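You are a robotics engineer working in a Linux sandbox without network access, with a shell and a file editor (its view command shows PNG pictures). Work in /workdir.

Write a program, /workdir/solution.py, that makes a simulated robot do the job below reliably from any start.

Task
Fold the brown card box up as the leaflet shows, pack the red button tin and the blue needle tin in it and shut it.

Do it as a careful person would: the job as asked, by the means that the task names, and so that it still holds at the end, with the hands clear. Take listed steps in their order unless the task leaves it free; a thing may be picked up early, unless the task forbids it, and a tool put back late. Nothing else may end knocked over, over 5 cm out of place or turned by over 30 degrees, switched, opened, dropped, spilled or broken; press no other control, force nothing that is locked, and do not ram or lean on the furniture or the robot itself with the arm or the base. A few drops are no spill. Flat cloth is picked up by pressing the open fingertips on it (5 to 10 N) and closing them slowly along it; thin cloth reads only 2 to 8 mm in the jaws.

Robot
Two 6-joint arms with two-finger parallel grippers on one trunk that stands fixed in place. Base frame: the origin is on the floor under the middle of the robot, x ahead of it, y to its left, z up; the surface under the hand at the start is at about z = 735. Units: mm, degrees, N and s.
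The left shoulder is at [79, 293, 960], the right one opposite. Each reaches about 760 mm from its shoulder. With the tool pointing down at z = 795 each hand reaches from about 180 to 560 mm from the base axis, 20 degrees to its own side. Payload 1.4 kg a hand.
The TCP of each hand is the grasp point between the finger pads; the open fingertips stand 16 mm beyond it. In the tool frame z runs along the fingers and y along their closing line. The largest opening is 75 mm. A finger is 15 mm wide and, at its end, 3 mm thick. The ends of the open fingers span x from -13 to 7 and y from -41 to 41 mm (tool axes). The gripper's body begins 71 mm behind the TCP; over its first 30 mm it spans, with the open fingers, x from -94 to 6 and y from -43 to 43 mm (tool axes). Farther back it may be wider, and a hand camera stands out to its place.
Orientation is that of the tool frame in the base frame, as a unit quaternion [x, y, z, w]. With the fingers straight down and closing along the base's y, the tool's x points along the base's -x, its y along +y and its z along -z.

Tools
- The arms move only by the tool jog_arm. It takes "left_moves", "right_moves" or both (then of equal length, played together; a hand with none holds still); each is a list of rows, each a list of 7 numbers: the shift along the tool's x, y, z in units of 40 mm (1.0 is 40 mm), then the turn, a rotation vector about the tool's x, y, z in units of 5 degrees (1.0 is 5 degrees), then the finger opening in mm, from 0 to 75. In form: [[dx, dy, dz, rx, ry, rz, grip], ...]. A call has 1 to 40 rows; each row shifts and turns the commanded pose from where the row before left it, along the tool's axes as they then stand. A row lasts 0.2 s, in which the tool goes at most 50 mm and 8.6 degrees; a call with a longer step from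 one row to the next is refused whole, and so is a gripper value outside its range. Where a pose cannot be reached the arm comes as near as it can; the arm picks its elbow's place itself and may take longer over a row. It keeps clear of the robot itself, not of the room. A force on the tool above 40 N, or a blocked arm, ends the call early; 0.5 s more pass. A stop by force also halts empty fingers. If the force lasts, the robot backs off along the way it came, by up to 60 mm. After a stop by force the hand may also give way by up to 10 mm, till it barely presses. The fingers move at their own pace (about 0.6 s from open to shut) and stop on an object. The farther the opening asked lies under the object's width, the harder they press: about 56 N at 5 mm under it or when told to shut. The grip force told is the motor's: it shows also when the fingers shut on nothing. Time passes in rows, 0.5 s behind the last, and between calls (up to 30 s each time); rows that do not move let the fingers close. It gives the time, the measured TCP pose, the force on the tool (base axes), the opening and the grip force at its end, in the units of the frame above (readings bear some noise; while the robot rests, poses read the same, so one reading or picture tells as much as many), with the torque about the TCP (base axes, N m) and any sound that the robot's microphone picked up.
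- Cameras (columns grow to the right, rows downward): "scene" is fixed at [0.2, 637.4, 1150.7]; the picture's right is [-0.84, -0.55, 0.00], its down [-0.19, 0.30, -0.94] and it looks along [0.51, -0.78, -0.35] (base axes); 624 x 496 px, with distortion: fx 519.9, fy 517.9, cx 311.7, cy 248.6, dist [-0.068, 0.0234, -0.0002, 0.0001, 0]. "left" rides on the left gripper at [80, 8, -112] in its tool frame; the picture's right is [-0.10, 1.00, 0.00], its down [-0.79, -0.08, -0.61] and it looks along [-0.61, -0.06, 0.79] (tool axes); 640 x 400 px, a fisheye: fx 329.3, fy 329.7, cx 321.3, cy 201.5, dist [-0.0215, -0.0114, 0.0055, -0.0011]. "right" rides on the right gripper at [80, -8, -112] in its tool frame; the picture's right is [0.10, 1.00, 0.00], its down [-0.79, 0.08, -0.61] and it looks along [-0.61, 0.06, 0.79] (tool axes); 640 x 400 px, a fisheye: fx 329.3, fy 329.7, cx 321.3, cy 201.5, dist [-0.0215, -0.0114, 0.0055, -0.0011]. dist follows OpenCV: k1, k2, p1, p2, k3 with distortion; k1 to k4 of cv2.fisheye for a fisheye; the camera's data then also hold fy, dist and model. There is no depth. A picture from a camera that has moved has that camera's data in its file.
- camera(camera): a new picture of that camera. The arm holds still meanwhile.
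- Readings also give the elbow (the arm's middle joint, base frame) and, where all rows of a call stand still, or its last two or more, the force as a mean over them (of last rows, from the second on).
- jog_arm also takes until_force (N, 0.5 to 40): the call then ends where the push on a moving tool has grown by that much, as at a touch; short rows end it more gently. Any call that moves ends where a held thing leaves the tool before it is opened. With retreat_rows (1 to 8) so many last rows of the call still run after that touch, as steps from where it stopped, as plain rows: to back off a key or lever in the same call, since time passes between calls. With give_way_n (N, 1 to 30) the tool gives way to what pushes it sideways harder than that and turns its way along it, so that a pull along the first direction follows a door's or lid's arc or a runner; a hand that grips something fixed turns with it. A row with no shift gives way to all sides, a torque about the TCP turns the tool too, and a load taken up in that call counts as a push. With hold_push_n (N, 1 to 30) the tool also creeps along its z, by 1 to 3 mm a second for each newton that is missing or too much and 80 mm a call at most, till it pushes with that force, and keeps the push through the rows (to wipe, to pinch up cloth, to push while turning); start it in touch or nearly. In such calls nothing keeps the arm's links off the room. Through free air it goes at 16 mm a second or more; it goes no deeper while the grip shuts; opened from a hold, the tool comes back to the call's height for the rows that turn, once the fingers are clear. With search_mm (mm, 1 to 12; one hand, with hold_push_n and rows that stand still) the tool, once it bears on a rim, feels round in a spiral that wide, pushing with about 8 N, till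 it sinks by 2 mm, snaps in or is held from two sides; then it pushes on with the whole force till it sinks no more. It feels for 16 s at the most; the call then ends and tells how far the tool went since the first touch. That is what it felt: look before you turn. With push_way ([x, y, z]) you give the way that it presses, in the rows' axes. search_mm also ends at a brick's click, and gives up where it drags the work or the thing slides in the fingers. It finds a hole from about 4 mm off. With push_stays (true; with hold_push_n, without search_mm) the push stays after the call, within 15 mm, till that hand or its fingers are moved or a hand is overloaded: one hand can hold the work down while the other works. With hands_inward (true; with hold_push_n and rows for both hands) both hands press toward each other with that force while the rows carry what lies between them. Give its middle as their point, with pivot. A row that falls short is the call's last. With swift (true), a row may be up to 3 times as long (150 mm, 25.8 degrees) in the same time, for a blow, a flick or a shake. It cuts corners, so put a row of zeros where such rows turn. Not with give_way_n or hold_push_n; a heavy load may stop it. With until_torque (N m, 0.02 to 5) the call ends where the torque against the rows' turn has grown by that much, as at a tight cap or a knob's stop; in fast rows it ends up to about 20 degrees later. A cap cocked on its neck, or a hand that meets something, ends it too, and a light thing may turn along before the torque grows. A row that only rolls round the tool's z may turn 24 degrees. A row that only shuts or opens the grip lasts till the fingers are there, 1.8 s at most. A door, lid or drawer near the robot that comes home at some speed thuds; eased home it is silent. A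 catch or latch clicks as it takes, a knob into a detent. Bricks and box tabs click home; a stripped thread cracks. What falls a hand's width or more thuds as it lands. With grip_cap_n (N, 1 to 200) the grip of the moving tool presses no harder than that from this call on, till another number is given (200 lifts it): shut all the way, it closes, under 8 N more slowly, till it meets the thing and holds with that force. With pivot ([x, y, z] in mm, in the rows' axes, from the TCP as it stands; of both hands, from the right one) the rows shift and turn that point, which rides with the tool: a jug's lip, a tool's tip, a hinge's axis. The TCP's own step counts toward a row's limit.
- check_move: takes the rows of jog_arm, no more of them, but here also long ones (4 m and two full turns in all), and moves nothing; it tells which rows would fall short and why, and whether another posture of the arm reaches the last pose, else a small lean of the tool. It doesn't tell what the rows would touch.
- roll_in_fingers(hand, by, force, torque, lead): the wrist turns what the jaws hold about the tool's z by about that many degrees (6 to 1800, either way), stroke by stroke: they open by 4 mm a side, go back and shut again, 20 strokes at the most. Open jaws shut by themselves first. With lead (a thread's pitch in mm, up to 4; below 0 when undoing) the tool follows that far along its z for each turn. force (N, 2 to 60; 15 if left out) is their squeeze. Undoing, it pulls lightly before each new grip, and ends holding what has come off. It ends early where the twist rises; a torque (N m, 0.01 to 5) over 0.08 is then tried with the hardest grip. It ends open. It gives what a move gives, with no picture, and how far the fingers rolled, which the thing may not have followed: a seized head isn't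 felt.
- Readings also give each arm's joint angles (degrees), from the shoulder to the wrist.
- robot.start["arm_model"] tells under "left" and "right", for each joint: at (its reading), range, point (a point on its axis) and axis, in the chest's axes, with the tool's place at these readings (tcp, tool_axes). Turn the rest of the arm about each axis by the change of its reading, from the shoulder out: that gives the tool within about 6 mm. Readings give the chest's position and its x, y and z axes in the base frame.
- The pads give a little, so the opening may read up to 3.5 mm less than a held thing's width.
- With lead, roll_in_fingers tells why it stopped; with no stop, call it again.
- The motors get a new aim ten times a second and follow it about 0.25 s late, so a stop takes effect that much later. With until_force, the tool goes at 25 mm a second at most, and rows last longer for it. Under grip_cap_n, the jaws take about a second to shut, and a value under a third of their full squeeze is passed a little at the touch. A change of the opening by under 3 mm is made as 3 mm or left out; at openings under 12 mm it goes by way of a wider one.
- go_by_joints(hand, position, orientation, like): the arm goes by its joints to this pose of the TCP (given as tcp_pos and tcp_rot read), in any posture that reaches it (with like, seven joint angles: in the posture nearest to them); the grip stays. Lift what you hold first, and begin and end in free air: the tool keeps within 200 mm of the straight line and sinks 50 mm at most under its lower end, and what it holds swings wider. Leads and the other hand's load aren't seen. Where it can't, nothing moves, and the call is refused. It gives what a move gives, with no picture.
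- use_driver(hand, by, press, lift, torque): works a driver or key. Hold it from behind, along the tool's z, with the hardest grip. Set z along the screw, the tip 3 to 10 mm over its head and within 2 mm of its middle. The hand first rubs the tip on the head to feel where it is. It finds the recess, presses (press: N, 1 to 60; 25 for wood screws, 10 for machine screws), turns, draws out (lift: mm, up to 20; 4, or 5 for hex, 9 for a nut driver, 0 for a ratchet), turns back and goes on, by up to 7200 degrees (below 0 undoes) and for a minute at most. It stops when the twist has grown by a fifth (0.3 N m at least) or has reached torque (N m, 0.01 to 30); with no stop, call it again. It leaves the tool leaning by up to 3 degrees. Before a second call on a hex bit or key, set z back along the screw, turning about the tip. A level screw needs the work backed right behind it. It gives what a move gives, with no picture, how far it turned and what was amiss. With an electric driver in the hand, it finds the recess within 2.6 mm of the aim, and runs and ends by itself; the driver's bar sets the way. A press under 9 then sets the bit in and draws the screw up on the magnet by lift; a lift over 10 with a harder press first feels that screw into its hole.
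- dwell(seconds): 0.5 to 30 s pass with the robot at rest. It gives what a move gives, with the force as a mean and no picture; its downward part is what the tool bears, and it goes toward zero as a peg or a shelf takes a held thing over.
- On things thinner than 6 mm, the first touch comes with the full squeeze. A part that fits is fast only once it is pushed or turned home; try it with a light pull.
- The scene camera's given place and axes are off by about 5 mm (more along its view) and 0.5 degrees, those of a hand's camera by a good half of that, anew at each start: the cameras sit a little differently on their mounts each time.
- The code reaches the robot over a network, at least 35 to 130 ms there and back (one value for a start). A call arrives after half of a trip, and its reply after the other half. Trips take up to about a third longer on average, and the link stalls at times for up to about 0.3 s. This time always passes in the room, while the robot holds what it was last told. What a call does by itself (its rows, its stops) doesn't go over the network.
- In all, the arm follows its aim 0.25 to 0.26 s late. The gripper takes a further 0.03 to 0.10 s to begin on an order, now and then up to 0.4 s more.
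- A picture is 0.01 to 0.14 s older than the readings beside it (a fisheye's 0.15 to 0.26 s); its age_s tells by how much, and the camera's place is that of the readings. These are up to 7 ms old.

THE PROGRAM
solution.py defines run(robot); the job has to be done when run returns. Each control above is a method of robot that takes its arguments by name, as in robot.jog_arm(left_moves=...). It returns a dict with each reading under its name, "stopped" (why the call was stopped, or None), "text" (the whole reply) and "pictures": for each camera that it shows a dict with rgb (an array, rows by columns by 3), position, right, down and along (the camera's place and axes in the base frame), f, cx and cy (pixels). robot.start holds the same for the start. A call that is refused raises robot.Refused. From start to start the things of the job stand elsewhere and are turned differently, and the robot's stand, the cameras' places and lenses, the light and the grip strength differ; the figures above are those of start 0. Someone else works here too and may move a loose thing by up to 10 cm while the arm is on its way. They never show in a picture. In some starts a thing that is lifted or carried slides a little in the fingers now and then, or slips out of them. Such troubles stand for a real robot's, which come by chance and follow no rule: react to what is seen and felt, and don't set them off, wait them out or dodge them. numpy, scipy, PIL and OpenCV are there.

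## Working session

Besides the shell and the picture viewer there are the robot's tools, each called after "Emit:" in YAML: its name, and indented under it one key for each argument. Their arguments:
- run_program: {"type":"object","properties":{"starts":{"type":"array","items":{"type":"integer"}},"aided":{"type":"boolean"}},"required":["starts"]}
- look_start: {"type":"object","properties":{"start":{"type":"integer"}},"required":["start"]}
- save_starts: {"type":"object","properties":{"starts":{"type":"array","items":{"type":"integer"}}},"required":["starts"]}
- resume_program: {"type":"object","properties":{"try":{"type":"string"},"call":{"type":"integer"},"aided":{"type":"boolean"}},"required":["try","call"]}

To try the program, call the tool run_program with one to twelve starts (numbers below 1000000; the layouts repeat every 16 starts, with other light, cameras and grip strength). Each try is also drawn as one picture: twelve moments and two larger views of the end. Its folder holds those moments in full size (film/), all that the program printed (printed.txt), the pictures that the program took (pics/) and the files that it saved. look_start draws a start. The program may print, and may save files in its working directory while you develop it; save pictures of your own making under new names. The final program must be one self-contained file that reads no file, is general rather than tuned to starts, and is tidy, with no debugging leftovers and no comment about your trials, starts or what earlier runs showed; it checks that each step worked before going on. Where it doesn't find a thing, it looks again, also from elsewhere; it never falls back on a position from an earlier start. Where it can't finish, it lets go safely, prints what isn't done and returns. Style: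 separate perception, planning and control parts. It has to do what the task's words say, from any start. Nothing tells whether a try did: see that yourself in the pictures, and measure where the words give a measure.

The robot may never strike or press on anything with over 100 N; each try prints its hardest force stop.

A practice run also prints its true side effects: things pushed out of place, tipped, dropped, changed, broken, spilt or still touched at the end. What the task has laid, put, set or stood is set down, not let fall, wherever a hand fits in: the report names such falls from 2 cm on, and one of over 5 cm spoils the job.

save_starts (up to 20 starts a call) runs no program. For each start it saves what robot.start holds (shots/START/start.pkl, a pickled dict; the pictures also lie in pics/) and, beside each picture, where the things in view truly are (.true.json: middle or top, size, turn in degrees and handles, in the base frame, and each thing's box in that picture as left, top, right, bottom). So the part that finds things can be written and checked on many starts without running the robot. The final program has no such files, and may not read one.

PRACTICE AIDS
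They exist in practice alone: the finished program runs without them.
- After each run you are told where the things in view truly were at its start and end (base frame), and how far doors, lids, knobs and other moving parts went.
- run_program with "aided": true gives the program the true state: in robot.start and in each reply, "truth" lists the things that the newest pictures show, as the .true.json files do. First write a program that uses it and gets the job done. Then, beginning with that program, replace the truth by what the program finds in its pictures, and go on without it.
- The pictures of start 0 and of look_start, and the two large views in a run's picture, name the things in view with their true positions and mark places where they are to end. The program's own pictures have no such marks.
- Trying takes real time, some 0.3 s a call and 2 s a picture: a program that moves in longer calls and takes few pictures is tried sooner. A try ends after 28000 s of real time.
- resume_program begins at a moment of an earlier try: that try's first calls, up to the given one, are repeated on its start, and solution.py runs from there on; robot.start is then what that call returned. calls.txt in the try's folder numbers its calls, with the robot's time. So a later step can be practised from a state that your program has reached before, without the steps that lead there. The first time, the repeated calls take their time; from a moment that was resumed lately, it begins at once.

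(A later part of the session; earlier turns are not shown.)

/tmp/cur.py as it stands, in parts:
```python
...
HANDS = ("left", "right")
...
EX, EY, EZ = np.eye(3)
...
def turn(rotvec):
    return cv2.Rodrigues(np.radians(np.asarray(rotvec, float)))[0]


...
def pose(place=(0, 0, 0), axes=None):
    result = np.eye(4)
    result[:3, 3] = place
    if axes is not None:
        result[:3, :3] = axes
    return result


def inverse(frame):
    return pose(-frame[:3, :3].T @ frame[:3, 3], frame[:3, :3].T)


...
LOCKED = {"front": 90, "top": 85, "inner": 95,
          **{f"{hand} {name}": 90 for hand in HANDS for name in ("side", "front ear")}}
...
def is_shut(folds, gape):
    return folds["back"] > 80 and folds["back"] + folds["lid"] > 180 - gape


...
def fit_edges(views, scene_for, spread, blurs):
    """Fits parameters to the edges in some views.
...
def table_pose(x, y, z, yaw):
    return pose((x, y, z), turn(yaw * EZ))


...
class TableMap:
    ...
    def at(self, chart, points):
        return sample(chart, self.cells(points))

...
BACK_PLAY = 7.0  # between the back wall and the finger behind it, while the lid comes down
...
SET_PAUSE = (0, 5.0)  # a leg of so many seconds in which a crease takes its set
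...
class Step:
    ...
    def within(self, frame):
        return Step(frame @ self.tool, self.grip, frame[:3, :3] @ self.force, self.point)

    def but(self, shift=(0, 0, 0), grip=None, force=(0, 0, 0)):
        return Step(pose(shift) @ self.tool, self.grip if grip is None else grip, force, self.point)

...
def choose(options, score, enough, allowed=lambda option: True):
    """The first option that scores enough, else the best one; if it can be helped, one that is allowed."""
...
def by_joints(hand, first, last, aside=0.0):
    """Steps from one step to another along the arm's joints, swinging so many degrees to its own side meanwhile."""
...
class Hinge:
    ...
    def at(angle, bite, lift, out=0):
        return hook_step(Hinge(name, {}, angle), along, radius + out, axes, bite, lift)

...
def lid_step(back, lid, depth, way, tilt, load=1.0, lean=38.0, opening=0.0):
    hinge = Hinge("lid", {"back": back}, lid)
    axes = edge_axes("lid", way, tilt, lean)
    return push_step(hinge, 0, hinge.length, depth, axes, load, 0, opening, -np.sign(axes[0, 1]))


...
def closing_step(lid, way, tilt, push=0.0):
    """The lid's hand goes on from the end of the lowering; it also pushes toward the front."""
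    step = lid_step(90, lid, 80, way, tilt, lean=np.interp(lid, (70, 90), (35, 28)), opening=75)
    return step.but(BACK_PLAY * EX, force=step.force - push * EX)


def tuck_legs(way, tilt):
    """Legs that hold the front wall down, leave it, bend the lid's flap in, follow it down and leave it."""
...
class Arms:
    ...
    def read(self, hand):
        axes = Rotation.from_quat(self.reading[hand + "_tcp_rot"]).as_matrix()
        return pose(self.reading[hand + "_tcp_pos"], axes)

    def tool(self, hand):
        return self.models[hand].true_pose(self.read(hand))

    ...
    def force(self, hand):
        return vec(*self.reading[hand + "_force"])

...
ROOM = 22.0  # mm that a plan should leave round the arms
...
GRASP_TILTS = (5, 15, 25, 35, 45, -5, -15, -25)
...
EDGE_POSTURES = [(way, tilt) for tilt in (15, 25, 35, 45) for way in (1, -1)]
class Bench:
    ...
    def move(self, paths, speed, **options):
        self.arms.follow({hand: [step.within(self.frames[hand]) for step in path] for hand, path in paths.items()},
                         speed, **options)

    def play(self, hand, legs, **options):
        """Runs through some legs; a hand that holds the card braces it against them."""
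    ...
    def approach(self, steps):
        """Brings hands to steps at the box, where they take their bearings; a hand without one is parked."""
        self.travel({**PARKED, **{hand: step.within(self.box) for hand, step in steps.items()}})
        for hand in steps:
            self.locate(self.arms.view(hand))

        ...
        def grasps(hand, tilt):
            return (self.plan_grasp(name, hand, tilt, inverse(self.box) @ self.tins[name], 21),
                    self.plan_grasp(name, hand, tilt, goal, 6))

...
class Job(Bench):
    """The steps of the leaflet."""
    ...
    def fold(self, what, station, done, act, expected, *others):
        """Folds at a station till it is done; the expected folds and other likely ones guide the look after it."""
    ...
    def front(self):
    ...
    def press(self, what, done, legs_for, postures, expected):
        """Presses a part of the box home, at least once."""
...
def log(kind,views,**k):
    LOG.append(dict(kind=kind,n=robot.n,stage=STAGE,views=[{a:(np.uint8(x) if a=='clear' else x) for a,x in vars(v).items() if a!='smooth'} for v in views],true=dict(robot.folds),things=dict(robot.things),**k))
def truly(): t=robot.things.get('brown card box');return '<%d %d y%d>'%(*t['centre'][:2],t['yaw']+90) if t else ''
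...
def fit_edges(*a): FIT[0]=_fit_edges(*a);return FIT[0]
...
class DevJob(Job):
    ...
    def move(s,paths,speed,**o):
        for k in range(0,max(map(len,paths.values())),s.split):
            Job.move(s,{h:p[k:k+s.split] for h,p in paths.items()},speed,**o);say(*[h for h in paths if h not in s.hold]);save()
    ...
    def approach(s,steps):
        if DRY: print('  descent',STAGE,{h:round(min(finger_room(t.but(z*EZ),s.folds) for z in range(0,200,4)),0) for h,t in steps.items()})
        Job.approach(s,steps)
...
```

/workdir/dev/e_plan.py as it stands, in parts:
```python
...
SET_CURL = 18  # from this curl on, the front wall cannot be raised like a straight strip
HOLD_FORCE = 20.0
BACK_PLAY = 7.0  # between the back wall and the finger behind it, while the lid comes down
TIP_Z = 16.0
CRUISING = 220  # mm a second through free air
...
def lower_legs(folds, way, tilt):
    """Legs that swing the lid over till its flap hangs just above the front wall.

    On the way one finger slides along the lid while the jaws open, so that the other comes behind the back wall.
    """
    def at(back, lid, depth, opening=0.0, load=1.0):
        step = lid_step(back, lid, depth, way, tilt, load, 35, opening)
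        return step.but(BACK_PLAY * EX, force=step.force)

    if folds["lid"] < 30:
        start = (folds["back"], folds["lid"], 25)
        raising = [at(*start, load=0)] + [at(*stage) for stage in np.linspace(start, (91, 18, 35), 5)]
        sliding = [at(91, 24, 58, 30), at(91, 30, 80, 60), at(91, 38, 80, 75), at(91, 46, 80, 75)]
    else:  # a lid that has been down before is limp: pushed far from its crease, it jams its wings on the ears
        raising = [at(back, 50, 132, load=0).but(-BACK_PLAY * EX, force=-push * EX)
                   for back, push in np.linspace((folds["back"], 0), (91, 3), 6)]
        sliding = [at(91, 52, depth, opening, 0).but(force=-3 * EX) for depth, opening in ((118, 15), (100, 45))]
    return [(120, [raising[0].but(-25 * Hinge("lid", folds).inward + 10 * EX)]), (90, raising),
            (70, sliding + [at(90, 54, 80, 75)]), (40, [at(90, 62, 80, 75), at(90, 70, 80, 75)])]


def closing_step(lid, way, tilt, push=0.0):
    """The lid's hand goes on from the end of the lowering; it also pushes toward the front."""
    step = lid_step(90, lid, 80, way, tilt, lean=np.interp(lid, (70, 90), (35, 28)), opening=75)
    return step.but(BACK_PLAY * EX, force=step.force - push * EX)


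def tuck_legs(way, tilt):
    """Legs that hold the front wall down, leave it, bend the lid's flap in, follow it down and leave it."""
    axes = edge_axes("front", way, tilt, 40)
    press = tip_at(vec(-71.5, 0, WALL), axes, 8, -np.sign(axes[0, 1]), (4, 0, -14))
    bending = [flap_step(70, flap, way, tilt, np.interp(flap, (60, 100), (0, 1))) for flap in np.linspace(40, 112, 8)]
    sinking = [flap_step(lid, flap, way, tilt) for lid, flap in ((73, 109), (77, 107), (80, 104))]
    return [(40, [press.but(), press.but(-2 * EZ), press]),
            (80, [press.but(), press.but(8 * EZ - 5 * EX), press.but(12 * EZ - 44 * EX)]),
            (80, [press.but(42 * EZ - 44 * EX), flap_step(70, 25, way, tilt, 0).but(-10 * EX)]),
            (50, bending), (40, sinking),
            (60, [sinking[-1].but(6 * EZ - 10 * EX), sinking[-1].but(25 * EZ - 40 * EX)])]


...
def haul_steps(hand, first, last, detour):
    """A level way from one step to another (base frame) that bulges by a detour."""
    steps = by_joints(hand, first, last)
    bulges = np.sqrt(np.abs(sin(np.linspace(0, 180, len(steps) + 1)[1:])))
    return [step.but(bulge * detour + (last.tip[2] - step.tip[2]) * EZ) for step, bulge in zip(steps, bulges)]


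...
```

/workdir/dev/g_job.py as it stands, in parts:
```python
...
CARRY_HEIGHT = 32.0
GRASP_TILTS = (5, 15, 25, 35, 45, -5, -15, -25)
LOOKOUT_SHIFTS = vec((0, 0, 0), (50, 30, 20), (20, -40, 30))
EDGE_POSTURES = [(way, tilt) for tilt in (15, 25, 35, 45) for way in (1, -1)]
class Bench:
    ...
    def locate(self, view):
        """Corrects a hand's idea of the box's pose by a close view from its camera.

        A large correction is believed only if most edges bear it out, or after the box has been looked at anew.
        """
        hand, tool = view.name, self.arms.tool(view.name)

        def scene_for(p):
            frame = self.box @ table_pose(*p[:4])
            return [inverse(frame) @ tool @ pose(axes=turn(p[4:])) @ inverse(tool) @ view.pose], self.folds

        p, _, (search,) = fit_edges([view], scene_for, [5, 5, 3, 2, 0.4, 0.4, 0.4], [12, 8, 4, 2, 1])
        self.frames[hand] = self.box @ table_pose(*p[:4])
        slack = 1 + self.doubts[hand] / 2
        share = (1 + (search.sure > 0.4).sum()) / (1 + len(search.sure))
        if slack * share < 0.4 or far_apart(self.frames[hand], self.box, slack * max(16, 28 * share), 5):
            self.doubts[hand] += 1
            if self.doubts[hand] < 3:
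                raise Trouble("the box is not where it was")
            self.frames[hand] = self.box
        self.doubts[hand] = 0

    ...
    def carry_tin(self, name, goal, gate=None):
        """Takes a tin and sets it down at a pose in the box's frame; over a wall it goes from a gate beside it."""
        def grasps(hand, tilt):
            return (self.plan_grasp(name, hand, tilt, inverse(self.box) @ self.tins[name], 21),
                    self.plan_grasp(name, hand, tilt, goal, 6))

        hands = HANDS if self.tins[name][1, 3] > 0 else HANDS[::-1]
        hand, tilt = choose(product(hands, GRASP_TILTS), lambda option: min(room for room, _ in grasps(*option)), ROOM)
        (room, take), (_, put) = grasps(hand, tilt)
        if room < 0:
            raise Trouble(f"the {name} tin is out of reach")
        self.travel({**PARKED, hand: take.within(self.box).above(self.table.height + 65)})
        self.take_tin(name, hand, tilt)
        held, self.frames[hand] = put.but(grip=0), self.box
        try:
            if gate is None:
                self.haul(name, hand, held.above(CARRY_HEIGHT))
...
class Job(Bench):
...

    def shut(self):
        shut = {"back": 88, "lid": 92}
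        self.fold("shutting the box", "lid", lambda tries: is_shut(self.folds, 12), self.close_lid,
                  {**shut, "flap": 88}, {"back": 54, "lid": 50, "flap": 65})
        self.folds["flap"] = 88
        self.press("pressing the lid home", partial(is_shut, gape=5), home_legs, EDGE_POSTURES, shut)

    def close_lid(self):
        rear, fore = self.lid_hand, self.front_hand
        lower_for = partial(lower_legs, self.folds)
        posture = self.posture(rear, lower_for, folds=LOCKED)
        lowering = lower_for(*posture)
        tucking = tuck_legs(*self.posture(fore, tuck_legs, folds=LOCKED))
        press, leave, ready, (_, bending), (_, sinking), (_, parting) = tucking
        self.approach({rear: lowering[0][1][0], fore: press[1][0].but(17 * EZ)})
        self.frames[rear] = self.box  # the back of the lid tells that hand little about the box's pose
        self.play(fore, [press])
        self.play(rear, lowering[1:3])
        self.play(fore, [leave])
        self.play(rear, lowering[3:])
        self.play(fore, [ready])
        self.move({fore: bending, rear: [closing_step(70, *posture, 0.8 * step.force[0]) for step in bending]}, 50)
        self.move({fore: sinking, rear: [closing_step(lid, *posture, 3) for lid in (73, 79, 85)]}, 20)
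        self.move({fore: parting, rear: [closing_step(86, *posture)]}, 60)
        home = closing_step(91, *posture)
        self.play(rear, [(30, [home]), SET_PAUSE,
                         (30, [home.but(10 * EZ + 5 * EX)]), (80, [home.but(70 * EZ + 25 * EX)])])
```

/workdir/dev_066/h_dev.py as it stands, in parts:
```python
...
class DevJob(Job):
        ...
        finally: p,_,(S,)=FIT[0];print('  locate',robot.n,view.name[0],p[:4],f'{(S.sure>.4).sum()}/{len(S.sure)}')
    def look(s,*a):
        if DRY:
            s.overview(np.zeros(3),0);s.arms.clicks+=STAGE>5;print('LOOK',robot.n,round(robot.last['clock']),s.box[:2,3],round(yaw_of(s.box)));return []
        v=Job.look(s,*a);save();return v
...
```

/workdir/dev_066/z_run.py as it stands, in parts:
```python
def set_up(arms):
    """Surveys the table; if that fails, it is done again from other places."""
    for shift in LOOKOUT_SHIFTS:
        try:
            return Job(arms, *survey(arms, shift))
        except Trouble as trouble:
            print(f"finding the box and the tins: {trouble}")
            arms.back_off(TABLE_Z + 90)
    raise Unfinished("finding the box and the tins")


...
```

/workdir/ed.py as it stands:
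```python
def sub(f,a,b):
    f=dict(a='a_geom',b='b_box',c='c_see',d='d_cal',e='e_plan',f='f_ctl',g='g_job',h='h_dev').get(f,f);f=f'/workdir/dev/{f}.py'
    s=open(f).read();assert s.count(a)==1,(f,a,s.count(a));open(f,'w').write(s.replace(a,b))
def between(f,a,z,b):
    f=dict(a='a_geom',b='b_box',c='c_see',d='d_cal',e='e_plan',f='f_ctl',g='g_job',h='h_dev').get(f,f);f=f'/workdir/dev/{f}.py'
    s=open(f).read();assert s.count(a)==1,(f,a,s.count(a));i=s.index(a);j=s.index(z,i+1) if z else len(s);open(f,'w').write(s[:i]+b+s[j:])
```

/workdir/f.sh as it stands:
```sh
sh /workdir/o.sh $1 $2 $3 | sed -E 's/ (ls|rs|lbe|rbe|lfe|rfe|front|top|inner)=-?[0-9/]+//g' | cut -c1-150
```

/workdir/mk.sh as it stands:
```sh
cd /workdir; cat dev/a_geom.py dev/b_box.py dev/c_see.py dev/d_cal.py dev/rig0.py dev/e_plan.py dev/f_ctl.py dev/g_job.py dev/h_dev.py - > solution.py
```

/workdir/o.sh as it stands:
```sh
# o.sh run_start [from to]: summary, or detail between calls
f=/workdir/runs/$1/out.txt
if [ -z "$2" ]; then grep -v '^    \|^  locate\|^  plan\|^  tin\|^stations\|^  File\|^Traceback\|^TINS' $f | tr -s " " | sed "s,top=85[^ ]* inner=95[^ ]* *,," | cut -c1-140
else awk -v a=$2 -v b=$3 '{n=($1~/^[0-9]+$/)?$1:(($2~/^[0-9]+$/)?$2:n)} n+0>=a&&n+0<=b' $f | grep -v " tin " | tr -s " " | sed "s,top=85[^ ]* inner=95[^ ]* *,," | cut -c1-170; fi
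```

View /workdir/shots/3/pics/000_scene.png

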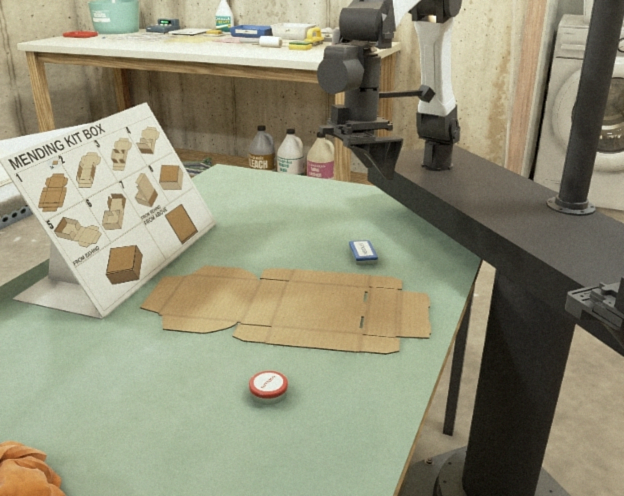

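```bash
cd /workdir && cat > /tmp/e.py <<'E'
exec(open('/workdir/ed.py').read())
sub('e','''    steps = by_joints(hand, first, last)
    bulges''','''    def levelled(step):
        up = step.tool[:3, :3] @ first.tool[2, :3]
        return step.within(pose(step.tip, turn(np.degrees(np.cross(up, EZ)))) @ pose(-step.tip))

    steps = [levelled(step) for step in by_joints(hand, first, last)]
    bulges''')
sub('g','''        hands = HANDS if self.tins[name][1, 3] > 0 else HANDS[::-1]
        hand, tilt = choose(product(hands, GRASP_TILTS), lambda option: min(room for room, _ in grasps(*option)), ROOM)
''','''        def merit(option):
            return min(room for room, _ in grasps(*option)) + min(option[1], 0)

        hands = HANDS if self.tins[name][1, 3] > 0 else HANDS[::-1]
        hand, tilt = choose(product(hands, GRASP_TILTS), merit, ROOM)
''')
sub('g','''GRASP_TILTS = (5, 15, 25, 35, 45, -5, -15, -25)
''','''GRASP_TILTS = (5, 15, 25, 35, 45, -5, -15, -25)  # leaning back keeps the hand's camera off the robot's stand
''')
E
python3 /tmp/e.py; sh mk.sh </dev/null; for s in 3 10; do python3 dev/dry.py $s | grep -A3 "carry\|Error" | grep -v "plan\|descent\|LOOK\|^--" | cut -c1-120; done
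sh mk.sh <<'E'
_run=run
def run(r):
    global RESUME
    RESUME=min({'067_start40/559':907.2,'067_start47/584':944.7,'067_start49/604':1023.4,'067_start47/611':984.3,'067_start46/582':937.6}.items(),key=lambda e:abs(e[1]-r.start['clock']))[0]
    _run(r)
E
```

```text
  carry blue [ 260.  -265.   731.5]
  haul [ 306. -179.  765.] [ 298. -203.  765.] [ 287. -225.  765.] [ 274. -246.  765.] [ 260. -264.  765.]
  carry red [555.  300.  731.5]
  haul [625. 158. 765.] [606. 191. 765.] [588. 226. 765.] [570. 264. 765.] [556. 304. 765.]
  carry red [424.8  74.  734.5]
  CLOSE 381 160 3
  haul [556. 304. 765.] [556. 251. 765.] [514. 211. 765.] [448. 187. 765.] [351. 182. 765.]
  carry blue [380.2  26.9 734.5]
  haul [ 260. -264.  765.] [ 292. -206.  765.] [ 306. -136.  765.] [298. -60. 765.] [269.  14. 765.]
  carry blue [ 380.  -310.   732.5]
  haul [ 422. -222.  766.] [ 414. -246.  766.] [ 404. -269.  766.] [ 393. -290.  766.] [ 380. -310.  766.]
  carry red [465.  305.  732.5]
  haul [420. 231. 766.] [433. 248. 766.] [445. 266. 766.] [456. 285. 766.] [466. 305. 766.]
  carry red [424.8  84.  735.5]
  haul [466. 305. 766.] [437. 275. 766.] [410. 247. 766.] [381. 218. 766.] [347. 189. 766.]
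  carry blue [380.2  36.9 735.5]
  haul [ 380. -310.  766.] [ 307. -226.  766.] [ 276. -145.  766.] [257. -63. 766.] [269.  24. 766.]
```

Emit:
resume_program:
  try: "067_start46"
  call: 582
  aided: true

```text
start 46: the program ran to its end; ended at 1268 s after 207 calls; force stops 1, the hardest at 54 N; side effects: none; picture: runs/068_start46/film.png
truly, at the start (base frame, mm): brown card box middle [400.0, -67.0, 736.0], turned -121.0 degrees; red button tin middle [341.0, 190.0, 744.0], turned -90.0 degrees; brown card box inside top [401.0, -68.0, 738.0], turned -121.0 degrees; blue needle tin middle [346.0, -268.0, 744.0], turned -83.0 degrees; brown card box left front ear middle [364.0, 72.0, 736.0], turned to -0.0 degrees (shut 90.0, open 0.0); brown card box wall top middle [289.0, -1.0, 736.0], turned to -0.0 degrees (shut 90.0, open 0.0); brown card box inner wall middle [266.0, 13.0, 736.0], turned to 0.0 degrees (shut 90.0, open 0.0); brown card box front wall middle [313.0, -15.0, 736.0], turned to -0.0 degrees (shut 90.0, open 0.0); brown card box left side middle [452.0, 19.0, 736.0], turned to -0.0 degrees (shut 90.0, open 0.0); brown card box right side middle [348.0, -154.0, 736.0], turned to -0.0 degrees (shut 90.0, open 0.0); brown card box right back ear middle [434.0, -206.0, 736.0], turned to 0.0 degrees (shut 90.0, open 0.0); brown card box right front ear middle [260.0, -101.0, 736.0], turned to -0.0 degrees (shut 90.0, open 0.0); brown card box left back ear middle [538.0, -33.0, 736.0], turned to 0.0 degrees (shut 90.0, open 0.0); brown card box back wall middle [487.0, -120.0, 736.0], turned to -0.0 degrees (shut 90.0, open 0.0); brown card box right lid wing middle [525.0, -248.0, 736.0], turned to 0.0 degrees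 (shut 90.0, open 0.0); brown card box lid middle [569.0, -169.0, 736.0], turned to 0.0 degrees (shut 90.0, open 0.0)
truly, at the end (base frame, mm): brown card box middle [405.0, 50.0, 736.0], turned -171.0 degrees; red button tin middle [429.0, 72.0, 747.0], turned -83.0 degrees; brown card box inside top [405.0, 49.0, 738.0], turned -171.0 degrees; blue needle tin middle [377.0, 34.0, 747.0], turned -80.0 degrees; brown card box right lid wing middle [344.0, -29.0, 843.0], turned to 89.5 degrees (shut 90.0, open 0.0); brown card box lid flap middle [413.0, 0.0, 921.0], turned to 50.8 degrees (shut 90.0, open 0.0); brown card box lid middle [419.0, -36.0, 844.0], turned to 53.0 degrees (shut 90.0, open 0.0); brown card box right back ear middle [368.0, -30.0, 761.0], turned to 90.0 degrees (shut 90.0, open 0.0); brown card box wall top middle [393.0, 123.0, 786.0], turned to 89.8 degrees (shut 90.0, open 0.0); brown card box right side middle [329.0, 38.0, 761.0], turned to 89.4 degrees (shut 90.0, open 0.0); brown card box left lid wing middle [486.0, -6.0, 842.0], turned to 93.2 degrees (shut 90.0, open 0.0); brown card box back wall middle [419.0, -40.0, 756.0], turned to 52.3 degrees (shut 90.0, open 0.0); brown card box front wall middle [392.0, 126.0, 761.0], turned to 89.4 degrees (shut 90.0, open 0.0); brown card box inner wall middle [393.0, 119.0, 761.0], turned to 89.4 degrees (shut 90.0, open 0.0); brown card box left back ear middle [465.0, -14.0, 761.0], turned to 90.1 degrees (shut 90.0, open 0.0); brown card box left side middle [480.0, 63.0, 761.0], turned to 89.3 degrees (shut 90.0, open 0.0)
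truly, parts that move: brown card box left front ear turns from 90 (shut) to 0 (open) degrees: -0 at the start, -69.1 to 145.8 on the way, 89.6 at the end; brown card box wall top turns from 90 (shut) to 0 (open) degrees: -0 at the start, -1.3 to 97.1 on the way, 89.8 at the end; brown card box inner wall turns from 90 (shut) to 0 (open) degrees: 0 at the start, -0.9 to 101.4 on the way, 89.4 at the end; brown card box front wall turns from 90 (shut) to 0 (open) degrees: -0 at the start, -0 to 90.6 on the way, 89.4 at the end; brown card box left side turns from 90 (shut) to 0 (open) degrees: -0 at the start, -0 to 157.9 on the way, 89.3 at the end; brown card box right side turns from 90 (shut) to 0 (open) degrees: -0 at the start, -0 to 160.6 on the way, 89.4 at the end; brown card box right back ear turns from 90 (shut) to 0 (open) degrees: 0 at the start, -77.7 to 156.3 on the way, 90 at the end; brown card box right front ear turns from 90 (shut) to 0 (open) degrees: -0 at the start, -77.8 to 147.3 on the way, 89.6 at the end
```

```bash
cd /workdir; sh o.sh 068_start46; sh f.sh 068_start46 600 665
```

```text
 carry red [427. 80.7 736.8]
 haul [426. 80. 767.] [423. 80. 767.] [422. 80. 767.] [424. 80. 767.] [428. 82. 767.]
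LOOK 601 t965 [408 59 y-67]<412 43 y-70> q0.64 lbe=108/99 rbe=103/92
 carry blue [388.5 35. 736.8]
 haul [ 229. -236. 767.] [ 244. -168. 767.] [ 264. -103. 767.] [273. -35. 767.] [278. 18. 767.]
LOOK 628 t1001 [407 58 y-67]<409 43 y-69> q0.65 lbe=107/99 rbe=100/92
LOOK 662 t1046 [404 64 y-70]<406 45 y-73> q0.68 back=43/49 lid=49/41 flap=60/63 lbe=107/90
LOOK 689 t1099 [403 65 y-70]<409 50 y-73> q0.91 back=84/86 lid=79/78 flap=81/89 lbe=107/89 rbe=95/90
LOOK 716 t1142 [405 71 y-73]<408 52 y-76> q0.71 inner=95/90 back=47/50 lid=49/45 flap=69/63 lbe=94/90 lw=90/93
shutting the box: the box is not where it was
LOOK 735 t1174 [403 68 y-73]<408 52 y-76> q0.72 inner=95/90 back=50/50 lid=46/45 flap=60/63
LOOK 762 t1220 [401 67 y-76]<405 50 y-79> q0.69 inner=95/90 back=50/52 lid=53/52 flap=63/51
LOOK 789 t1268 [401 67 y-78]<405 50 y-81> q0.70 inner=95/89 back=53/52 lid=51/53 flap=58/51
<run_path>.Unfinished: shutting the box

real 560 cpu 81 checks 34
LOOK 601 t965 [408 59 y-67]<412 43 y-70> q0.64
TINS 608
 carry blue [388.5 35. 736.8]
 haul [ 229. -236. 767.] [ 244. -168. 767.] [ 264. -103. 767.] [273. -35. 767.] [278. 18. 767.]
 locate 620 l [-7.6 -0.6 0.5 -0.5] 139/222
 621 r [ 14.7 -28.7 16. ] e[-0.9 -1.7 0.3] F[ 1 -1 1] w43.5/20.9N flap=63 rw=89
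 622 r [ 15.7 -28.6 13.5] e[ 0.2 -1.6 5.8] F[-2 3 10] <409 43 736 y-69 t0>
LOOK 628 t1001 [407 58 y-67]<409 43 y-69> q0.65
TINS 635
 locate 642 r [-0.3 -6. 4. 1.4] 50/92
 locate 643 l [ 0.3 0.2 -2.9 -0.3] 129/237
 644 l [-68.9 2. 50.7] e[2.6 2. 1.7] F[-1 2 11] <412 39 736 y-70 t0>
 645 r [ 48.5 -2.2 152.5] e[-2.7 -2.2 0. ] F[1 2 0] <412 39 737 y-70 t0> back=91 lid=17
 646 r [32.1 -1.8 92.3] e[-2.9 -1.8 2.8] F[ 0 -5 2] <412 39 736 y-70 t0> lid=48
 647 l [-114.7 1. 60.5] e[ 0.8 1. -0.5] F[ 2 2 -3] 
 648 r [23.3 -1.8 74.1] e[-1.5 -1.8 2.2] F[ 0 -1 2] lid=66
 649 l [-93. -1. 97.6] e[-0.9 -1. -1. ] F[-1 0 0] 
 650 l [-56. 1.4 78.7] e[4.2 1.4 4.9] F[-4 0 2] r [22.1 -2.9 71.4] e[-2.7 -2.9 -0.5] F[ 2 -2 2] <413 37 736 y-70 t0> back=86 flap=87 lid=76
 651 l [-62.8 1.3 53.6] e[3.1 1.3 4. ] F[-4 -2 4] r [17.2 -3.4 67.5] e[-3.6 -3.4 11.6] F[ 7 -6 12] back=90 flap=95 lid=73
 652 l [-105.2 0.2 74. ] e[ 0.7 0.2 -0.7] F[ 2 1 -1] r [15.5 -1.8 67.6] e[-5.4 -1.8 9.9] F[ 3 -5 10] <412 40 736 y-70 t0> flap=94
 653 r [11.6 -0.4 66.8] e[-8.8 -0.4 14.6] F[ 4 -4 13] <412 45 736 y-70 t0>
 655 r [19.5 0.7 66.2] e[-5.8 0.7 4. ] F[0 4 0] back=86 flap=64 lid=80
 656 r [ 44.2 -1.3 119.3] e[-1.2 -1.3 -2.9] F[ 0 -2 -2] <412 46 736 y-70 t0> back=72 lid=53
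LOOK 662 t1046 [404 64 y-70]<406 45 y-73> q0.68 back=43/49 lid=49/41 flap=60/63
```

```bash
cd /workdir && sh f.sh 068_start46 665 790 | sed -E 's/ <[^>]*>//; s/ (lw|rw)=[0-9]+//g' | grep -v "locate"
```

```text
 671 l [-71.3 1. 49.6] e[0.2 1. 0.6] F[-2 1 8] back=49 lid=41
 672 r [68.8 -2.7 60.6] e[-2.1 -2.7 -0.1] F[ 3 -1 -1] back=90 lid=52
 673 r [35.4 -1.2 85.3] e[ 0.4 -1.2 -4.2] F[ 1 0 -1] back=88 lid=57
 674 l [-115.7 1. 60.7] e[-0.2 1. -0.3] F[ 2 2 -2] 
 675 r [25.8 -1.9 69.9] e[ 1. -1.9 -2. ] F[1 2 2] back=90 lid=72
 676 l [-92. 0.4 98.5] e[ 0. 0.4 -0.1] F[-1 -2 0] 
 677 l [-56.9 0.9 77.7] e[3.3 0.9 3.9] F[-3 -1 3] r [23. -2. 71.3] e[-1.8 -2. -0.7] F[ 2 -4 0] back=86 flap=88 lid=77
 678 l [-63.6 2.1 53.5] e[2.3 2.1 3.9] F[-4 2 2] r [17.7 -2.5 67.1] e[-3.1 -2.5 11.1] F[10 0 14] back=90 flap=96 lid=73
 679 l [-105.6 2.1 74.2] e[ 0.3 2.1 -0.4] F[ 2 3 -2] r [16.2 -0.4 66.7] e[-4.7 -0.4 9.1] F[ 4 -3 10]
 680 r [13.3 0.5 66.2] e[-7.1 0.5 14. ] F[ 3 1 10]
 682 r [17.9 2.3 68.3] e[-7.5 2.3 6.1] F[-1 5 1] back=86 flap=89 lid=78
 683 r [ 43.5 -0.3 119.9] e[-1.9 -0.3 -2.3] F[ 0 2 -2] 
LOOK 689 t1099 [403 65 y-70]<409 50 y-73> q0.91 back=84/86 lid=79/78 flap=81/89
 698 l [-70.1 -1. 50.1] e[ 1.4 -1. 1.1] F[-1 1 11] back=61 flap=64 lid=48
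 699 r [63.3 0.1 67.9] e[-7.6 0.1 7.1] F[ 1 -3 2] back=84 lid=60
 700 r [27.4 0.9 98.8] e[-7.7 0.9 9.3] F[1 3 6] back=81
 701 l [-115.8 0.4 60.1] e[-0.3 0.4 -0.9] F[ 1 3 -2] 
 702 r [24.6 -1.5 70.6] e[-0.2 -1.5 -1.3] F[ 0 -4 3] back=86 lid=77
 703 l [-93.7 -1.1 96.8] e[-1.7 -1.1 -1.8] F[-1 -2 1] 
 704 l [-57.7 -0.3 77.4] e[ 2.6 -0.3 3.6] F[-3 -1 1] r [23.4 -2.1 71.6] e[-1.4 -2.1 -0.3] F[ 2 -1 2] flap=85
 705 l [-63.4 0.2 53.8] e[2.5 0.2 4.1] F[-5 -1 5] r [18. -2.7 67.5] e[-2.9 -2.7 11.5] F[12 -4 14] back=90 flap=94 lid=73
 706 l [-105.5 0.3 73.9] e[ 0.4 0.3 -0.8] F[ 2 1 -3] r [15.3 -0.1 67.5] e[-5.6 -0.1 9.8] F[ 4 0 10] flap=92
 707 r [12.7 0.8 66.6] e[-7.7 0.8 14.4] F[ 5 -4 14]
 709 r [20.3 1.2 63.2] e[-5.1 1.2 1.1] F[-1 0 -1] back=86 flap=63 lid=82
 710 r [ 45.1 -0.7 118.8] e[-0.3 -0.7 -3.4] F[ 0 0 -2] back=70 lid=56
LOOK 716 t1142 [405 71 y-73]<408 52 y-76> q0.71 back=47/50 lid=49/45 flap=69/63/93
shutting the box: the box is not where it was
LOOK 735 t1174 [403 68 y-73]<408 52 y-76> q0.72 back=50/50 lid=46/45 flap=60/63
 744 l [-69.4 -1.2 50.8] e[ 2.1 -1.2 1.8] F[-1 0 11] back=50 lid=45
 745 r [67.6 -2.2 62.1] e[-3.3 -2.2 1.4] F[ 1 -3 0] back=90 lid=50
 746 r [35. -1.6 85.5] e[-0. -1.6 -4. ] F[ 0 4 -2] back=87 lid=58
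 747 l [-116.8 0.3 60. ] e[-1.3 0.3 -1. ] F[ 1 3 -3] 
 748 r [26.9 -2. 70.1] e[ 2.1 -2. -1.8] F[ 1 -1 3] lid=74
 749 l [-94.8 -1.3 97.2] e[-2.7 -1.3 -1.4] F[-1 -3 1] 
 750 l [-58.1 0.2 77.1] e[2.2 0.2 3.2] F[-4 -4 2] r [23.3 -2.5 70.6] e[-1.5 -2.5 -1.4] F[2 1 2] flap=83 lid=77
 751 l [-65.9 -0.6 51.9] e[-0.1 -0.6 2.2] F[-9 1 6] r [17.7 -3.2 67.2] e[-3.2 -3.2 11.2] F[13 -2 15] back=90 flap=90 lid=73
 752 l [-106.1 0.4 72.5] e[-0.3 0.4 -2.2] F[ 1 2 -2] r [19. -0.4 59.2] e[-1.9 -0.4 1.6] F[ 1 -3 4] back=88 flap=57 lid=84
 753 r [17.7 -0.7 55.7] e[-2.7 -0.7 3.5] F[-1 0 6] flap=44 lid=86
 755 r [22.1 0.4 61.7] e[-3.3 0.4 -0.5] F[-1 4 -1] flap=50 lid=84
 756 r [ 45.9 -0.6 118.6] e[ 0.5 -0.6 -3.6] F[ 0 1 -2] back=70 lid=58
LOOK 762 t1220 [401 67 y-76]<405 50 y-79> q0.69 back=50/52 lid=53/52 flap=63/51
 771 l [-71. 0.2 50.2] e[0.5 0.2 1.2] F[-2 2 9] back=52 lid=52
 772 r [66. -1.4 63.7] e[-4.9 -1.4 3. ] F[ 1 -1 2] back=86 lid=57
 773 r [33.4 -0.9 87.8] e[-1.6 -0.9 -1.7] F[ 0 -1 0] back=83 lid=63
 774 l [-116.1 0.4 59.6] e[-0.6 0.4 -1.4] F[ 1 -1 0] 
 775 r [25.5 -2.1 70.3] e[ 0.7 -2.1 -1.7] F[ 0 -3 2] back=86 lid=76
 776 l [-94.5 -0.4 96.7] e[-2.4 -0.4 -1.9] F[ 0 4 -2] 
 777 l [-57.6 0. 76.7] e[2.6 0. 2.9] F[-4 0 4] r [23.2 -2.3 70.8] e[-1.6 -2.3 -1.2] F[2 2 1] flap=84 lid=78
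 778 l [-65.6 0.5 52.6] e[0.2 0.5 2.9] F[-8 0 7] r [18.8 -3. 67.2] e[-2.1 -3. 11.3] F[14 -4 17] back=90 flap=91 lid=73
 779 l [-106.7 0.5 73.4] e[-0.8 0.5 -1.2] F[ 2 3 -2] r [15.7 -0.5 67.3] e[-5.2 -0.5 9.6] F[ 4 -2 11]
 780 r [16.9 0.3 56.9] e[-3.5 0.3 4.7] F[ 1 -1 5] back=87 flap=48 lid=87
 782 r [22.6 0.4 62.8] e[-2.8 0.4 0.6] F[-1 -2 1] flap=50 lid=83
 783 r [ 44.9 -1.1 119.9] e[-0.4 -1.1 -2.3] F[ 0 -2 -1] back=70 lid=57
LOOK 789 t1268 [401 67 y-78]<405 50 y-81> q0.70 back=53/52 lid=51/53 flap=58/51
Traceback (most recent call last):
 File "solution.py", line 2127, in shut
 self.fold("shutting the box", "lid", lambda tries: is_shut(self.folds, 12), self.close_lid,
 ~~~~~~~~~^^^^^^^^^^^^^^^^^^^^^^^^^^^^^^^^^^^^^^^^^^^^^^^^^^^^^^^^^^^^^^^^^^^^^^^^^^^^^^^^^^
 File "solution.py", line 1916, in fold
 insist(what, done, attempt, self.recover, lambda: self.look([expected, before, *others]))
 ~~~~~~^^^^^^^^^^^^^^^^^^^^^^^^^^^^^^^^^^^^^^^^^^^^^^^^^^^^^^^^^^^^^^^^^^^^^^^^^^^^^^^^^^^
 File "solution.py", line 1875, in insist
 raise Unfinished(what)
<run_path>.Unfinished: shutting the box
```

```bash
cd /workdir && sed -n 1,100p dev/b_box.py
```

```text
# ---------------------------------------------------------------------------
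# Model of the box. Its frame lies in the middle of the floor panel, with x
# toward the lid, y toward the left side and z up.
# ---------------------------------------------------------------------------

TABLE_Z = 735.0
CARD = 3.0
HALF = 76.5
WALL = 49.0
TABS = 2
EAR_X = 73.2
LID_X = HALF + WALL
FLAP_X = 268.5
WING_Y = 71.4
TOP_X, INNER_X = -125.7, -132.7


class Panel:
    """A flat piece of the blank; its first edge is the crease to its parent."""

    def __init__(self, parent, outline):
        self.parent = parent
        self.outline = np.array(outline, float)
        corners = np.pad(self.outline, ((0, 0), (0, 1)))
        self.rim = np.linspace(corners, np.roll(corners, -1, 0), 5, axis=1).reshape(-1, 3)
        a, b = self.outline[:2]
        self.pivot = np.append((a + b) / 2, 0)
        self.outward = np.append(unit([b[1] - a[1], a[0] - b[0]]), 0)
        if self.outward[:2] @ (self.outline.mean(0) - a) < 0:
            self.outward *= -1
        self.axis = np.cross(self.outward, EZ)


def make_panels():
    def both_halves(half):
        return [(half[0][0], -half[0][1])] + half + [(x, -y) for x, y in half[:0:-1]]

    panels = {
        "floor": Panel(None, both_halves([(-HALF, HALF), (HALF, HALF)])),
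        "front": Panel("floor", both_halves([(-HALF, 76.0), (TOP_X, 76.0)])),
        "top": Panel("front", both_halves([(TOP_X, 73.5), (INNER_X, 73.5)])),
        "inner": Panel("top", both_halves([(INNER_X, 73.5), (-177.8, 70.5), (-177.8, 59), (-180.7, 56.5),
                                           (-180.7, 25), (-177.8, 22.5)])),
        "back": Panel("floor", both_halves([(HALF, 76.0), (LID_X, 76.0)])),
        "lid": Panel("back", both_halves([(LID_X, WING_Y), (FLAP_X, WING_Y)])),
        "flap": Panel("lid", both_halves([(FLAP_X, 67), (306, 55)])),
    }
    for hand, s in SIGN.items():
        outlines = {
            "side": ("floor", [(-EAR_X, HALF), (EAR_X, HALF), (EAR_X, 125.5), (-EAR_X, 125.5)]),
            "front ear": (hand + " side", [(-EAR_X, 79.3), (-EAR_X, 123.5), (-112, 123.5), (-132, 113.4),
                                           (-132, 79.3)]),
            "back ear": (hand + " side", [(EAR_X, 79.3), (EAR_X, 123.5), (109, 123.5), (127.5, 113.6),
                                          (127.5, 79.3)]),
            "wing": ("lid", [(131, WING_Y), (259.5, WING_Y), (243.5, 112.4), (175, 112.4), (155, 101.8), (141, 91),
                             (133, 80)]),
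        }
        for name, (parent, outline) in outlines.items():
            panels[f"{hand} {name}"] = Panel(parent, [(x, s * y) for x, y in outline])
    return panels


PANELS = make_panels()
LOCKED = {"front": 90, "top": 85, "inner": 95,
          **{f"{hand} {name}": 90 for hand in HANDS for name in ("side", "front ear")}}


def curl(folds):
    """How far the front wall's inner half has been rolled over."""
    return folds["top"] + folds["inner"]


def is_locked(folds):
    """A rolled-over front wall stays upright only when it is locked; it then holds the front ears and the sides."""
    return folds["front"] > 76 and curl(folds) > 90


def is_shut(folds, gape):
    return folds["back"] > 80 and folds["back"] + folds["lid"] > 180 - gape


def panel_frames(folds):
    """For each panel, the motion from its flat place to its folded place."""
    frames = {"floor": np.eye(4)}
    for name, panel in PANELS.items():
        if panel.parent:
            frames[name] = frames[panel.parent] @ about(panel.pivot, folds.get(name, 0.0) * panel.axis)
    return frames


def panel_solids(folds):
    """The corners of each panel's two faces."""
    return [apply(frame, [(x, y, z) for z in (-CARD / 2, CARD / 2) for x, y in PANELS[name].outline])
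            for name, frame in panel_frames(folds).items()]


class Tin:
    """A tin's shape, about the middle of its bottom; the jaws take it across its y axis."""

    def __init__(self, outline, height, turns):
```

```bash
cd /workdir && grep -n "BACK_PLAY" dev/*.py | cut -c1-140; grep -n "^def " dev/d_cal.py; sed -n '/^def fit_box/,/^def scan_folds/p' dev/d_cal.py; cat ed.py
```

```text
dev/e_plan.py:8:BACK_PLAY = 7.0  # between the back wall and the finger behind it, while the lid comes down
dev/e_plan.py:428:        return step.but(BACK_PLAY * EX, force=step.force)
dev/e_plan.py:435:        raising = [at(back, 50, 132, load=0).but(-BACK_PLAY * EX, force=-push * EX)
dev/e_plan.py:445:    return step.but(BACK_PLAY * EX, force=step.force - push * EX)
4:def find_fingertips(hand, views):
39:def table_pose(x, y, z, yaw):
43:def sight_blank(view, box):
54:def calibrate(sightings, fingertips, box):
83:def fit_box(views, box, folds, blurs):
102:def scan_folds(views, cameras, folds, guesses):
122:def read_box(views, box, folds, guesses):
136:def find_tin(views, name, near, reach):
144:def find_tins(views, height):
def fit_box(views, box, folds, blurs):
    """Refines the box's pose and folds. Also gives the cameras' poses in its frame and the share of edges found."""
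    fast = LOCKED if is_locked(folds) else {}
    folds = {**folds, **fast}
    bent = [name for name in folds if folds[name] and name not in fast]
    first = 3 + 6 * len(views)

    def unpack(p):
        return box @ table_pose(p[0], p[1], 0, p[2]), {**folds, **{n: folds[n] + d for n, d in zip(bent, p[first:])}}

    def scene_for(p):
        frame, angles = unpack(p)
        return [inverse(frame) @ view.pose @ nudge(p[3 + 6 * k:]) for k, view in enumerate(views)], angles

    spread = [15, 15, 5] + [3, 3, 3, 0.5, 0.5, 0.5] * len(views) + [4] * len(bent)
    p, _, searches = fit_edges(views, scene_for, spread, blurs)
    return (*unpack(p), scene_for(p)[0], (np.concatenate([search.sure for search in searches]) > 0.4).mean())


def scan_folds(views, cameras, folds, guesses):
def sub(f,a,b):
    f=dict(a='a_geom',b='b_box',c='c_see',d='d_cal',e='e_plan',f='f_ctl',g='g_job',h='h_dev').get(f,f);f=f'/workdir/dev/{f}.py'
    s=open(f).read();assert s.count(a)==1,(f,a,s.count(a));open(f,'w').write(s.replace(a,b))
def between(f,a,z,b):
    f=dict(a='a_geom',b='b_box',c='c_see',d='d_cal',e='e_plan',f='f_ctl',g='g_job',h='h_dev').get(f,f);f=f'/workdir/dev/{f}.py'
    s=open(f).read();assert s.count(a)==1,(f,a,s.count(a));i=s.index(a);j=s.index(z,i+1) if z else len(s);open(f,'w').write(s[:i]+b+s[j:])
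```

```bash
cd /workdir && cp -r dev dev_068 && cat > /tmp/e.py <<'E'
exec(open('/workdir/ed.py').read())
sub('d','''def scan_folds(''','''def sight_box(view, tool, box, folds, loose=()):
    """The box's pose and folds by a close view from the camera on a tool, and the share of edges found."""
    def unpack(p):
        return box @ table_pose(*p[:4]), {**folds, **{name: folds[name] + d for name, d in zip(loose, p[7:])}}

    def scene_for(p):
        frame, angles = unpack(p)
        return [inverse(frame) @ tool @ pose(axes=turn(p[4:7])) @ inverse(tool) @ view.pose], angles

    p, _, (search,) = fit_edges([view], scene_for, [5, 5, 3, 2, 0.4, 0.4, 0.4] + [3] * len(loose), [12, 8, 4, 2, 1])
    return (*unpack(p), (1 + (search.sure > 0.4).sum()) / (1 + len(search.sure)))


def scan_folds(''')
between('g','''        hand, tool = view.name, self.arms.tool(view.name)
''','''        if slack * share''','''        hand = view.name
        self.frames[hand], _, share = sight_box(view, self.arms.tool(hand), self.box, self.folds)
        slack = 1 + self.doubts[hand] / 2
''')
between('e','BACK_PLAY = 7.0','TIP_Z =','')
sub('e','''        step = lid_step(back, lid, depth, way, tilt, load, 35, opening)
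        return step.but(BACK_PLAY * EX, force=step.force)
''','''        return lid_step(back, lid, depth, way, tilt, load, 35, opening)
''')
sub('e','.but(-BACK_PLAY * EX, force=-push * EX)','.but(force=-push * EX)')
sub('e','''(40, [at(90, 62, 80, 75), at(90, 70, 80, 75)])]''','''(40, [closing_step(lid, way, tilt) for lid in (58, LID_LOWERED)])]''')
sub('e','''    return step.but(BACK_PLAY * EX, force=step.force - push * EX)''','''    return step.but(-2 * EX, force=step.force - push * EX)''')
sub('e','''"""The lid's hand goes on from the end of the lowering; it also pushes toward the front."""''','''"""One finger presses the lid down; the other bears on the back wall and pushes it toward the front."""''')
sub('e','''"""Legs that swing the lid over till its flap hangs just above the front wall.''','''"""Legs that swing the lid over till its flap hangs above the front wall.''')
sub('e','HOLD_FORCE = 20.0\n','HOLD_FORCE = 20.0\nLID_LOWERED, LID_TUCKED = 62, 65  # the lid\'s angle when it is looked at, and while its flap is bent in\n')
sub('e','np.linspace(40, 112, 8)','np.linspace(40, 116, 8)')
sub('e','((73, 109), (77, 107), (80, 104))','((73, 113), (77, 113), (80, 104))')
between('g','''    def shut(self):''','''def set_up(''','''    def shut(self):
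        shut, reaches = {"back": 88, "lid": 92}, iter((0, 3, 6, 0, 6, 3))
        self.fold("shutting the box", "lid", lambda tries: is_shut(self.folds, 12),
                  lambda: self.close_lid(next(reaches)), {**shut, "flap": 88}, {"back": 54, "lid": 50, "flap": 65})
        self.folds["flap"] = 88
        self.press("pressing the lid home", partial(is_shut, gape=5), home_legs, EDGE_POSTURES, shut)

    def close_lid(self, reach):
        """One hand lowers the lid; the other steadies the box and then tucks the flap in, by reach mm more."""
        rear, fore = self.lid_hand, self.front_hand
        lower_for = partial(lower_legs, self.folds)
        posture = self.posture(rear, lower_for, folds=LOCKED)
        lowering = lower_for(*posture)
        tucking = tuck_legs(*self.posture(fore, tuck_legs, folds=LOCKED))
        press, leave, ready, (_, bending), (_, sinking), (_, parting) = tucking
        self.approach({rear: lowering[0][1][0], fore: press[1][0].but(17 * EZ)})
        self.frames[rear] = self.box  # the back of the lid tells that hand little about the box's pose
        self.play(fore, [press])
        self.play(rear, lowering[1:3])
        self.play(fore, [leave])
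        self.play(rear, lowering[3:])
        self.play(fore, [ready])
        lag = LID_LOWERED - self.sight_lid(fore)
        self.frames[fore] = self.frames[fore] @ pose(reach * EX)

        def closing(lid, push=0.0):
            return closing_step(lid + lag, *posture, push)

        self.move({fore: bending, rear: [closing(LID_TUCKED, 0.8 * step.force[0]) for step in bending]}, 50)
        self.move({fore: sinking, rear: [closing(lid, 3) for lid in (69, 75, 81)]}, 20)
        self.move({fore: parting, rear: [closing(83)]}, 60)
        home = closing(89)
        self.play(rear, [(30, [home]), SET_PAUSE,
                         (30, [home.but(10 * EZ + 8 * EX)]), (80, [home.but(70 * EZ + 30 * EX)])])

    def sight_lid(self, hand):
        """A hand takes its bearings anew at the lowered lid. Returns the lid's angle from upright."""
        view, tool = self.arms.view(hand), self.arms.tool(hand)
        sightings = (sight_box(view, tool, self.frames[hand], {**self.folds, "back": 90, "lid": lid},
                               ("back", "lid", "flap")) for lid in range(50, 76, 5))
        frame, folds, share = max(sightings, key=lambda sighting: sighting[2])
        if share < 0.3:
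            return LID_LOWERED
        self.frames[hand] = frame
        return folds["back"] + folds["lid"] - 90


''')
sub('h','''    def look(s,*a):''','''    def sight_lid(s,hand):
        if DRY: return 60
        g=sight_box;seen=[]
        def f(view,tool,box,folds,loose):
            if not seen: log('lid',[view],box=box,folds=dict(folds),tool=tool)
            seen.append(g(view,tool,box,folds,loose));return seen[-1]
        B=s.frames[hand];globals()['sight_box']=f
        try: r=Job.sight_lid(s,hand)
        finally: globals()['sight_box']=g
        print('SIGHT',robot.n,f"{r:.1f}/{robot.folds['back']+robot.folds['lid']-90:.1f}",(inverse(B)@s.frames[hand])[:3,3],truly(),*[f"{F['back']:.0f},{F['lid']:.0f},{F['flap']:.0f}:{q:.2f}" for _,F,q in seen]);return r
    def look(s,*a):''')
E
python3 /tmp/e.py
sh mk.sh </dev/null; python3 dev/dry.py 10 | tail -7 | cut -c1-150
cat > /tmp/multi.py <<'E'
_run=run
def run(r):
    global RESUME
    RESUME=min({'067_start40/559':907.2,'067_start47/584':944.7,'067_start49/604':1023.4,'067_start47/611':984.3,'067_start46/582':937.6}.items(),key=lambda e:abs(e[1]-r.start['clock']))[0]
    _run(r)
E
sh mk.sh < /tmp/multi.py
```

```text
  descent 16 {'right': np.float64(24.0), 'left': np.float64(16.0)}
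LOOK 426 679 [400.  60.] -68
  descent 16 {'left': np.float64(19.0)}
LOOK 438 695 [400.  60.] -68
DONE
real 35 cpu 35 checks 87
Traceback (most recent call last):
  File "/tmp/e.py", line 34, in <module>
    between('g','''    def shut(self):''','''def set_up(''','''    def shut(self):
    ~~~~~~~^^^^^^^^^^^^^^^^^^^^^^^^^^^^^^^^^^^^^^^^^^^^^^^^^^^^^^^^^^^^^^^^^^^^^^^
  File "<string>", line 6, in between
ValueError: substring not found
```

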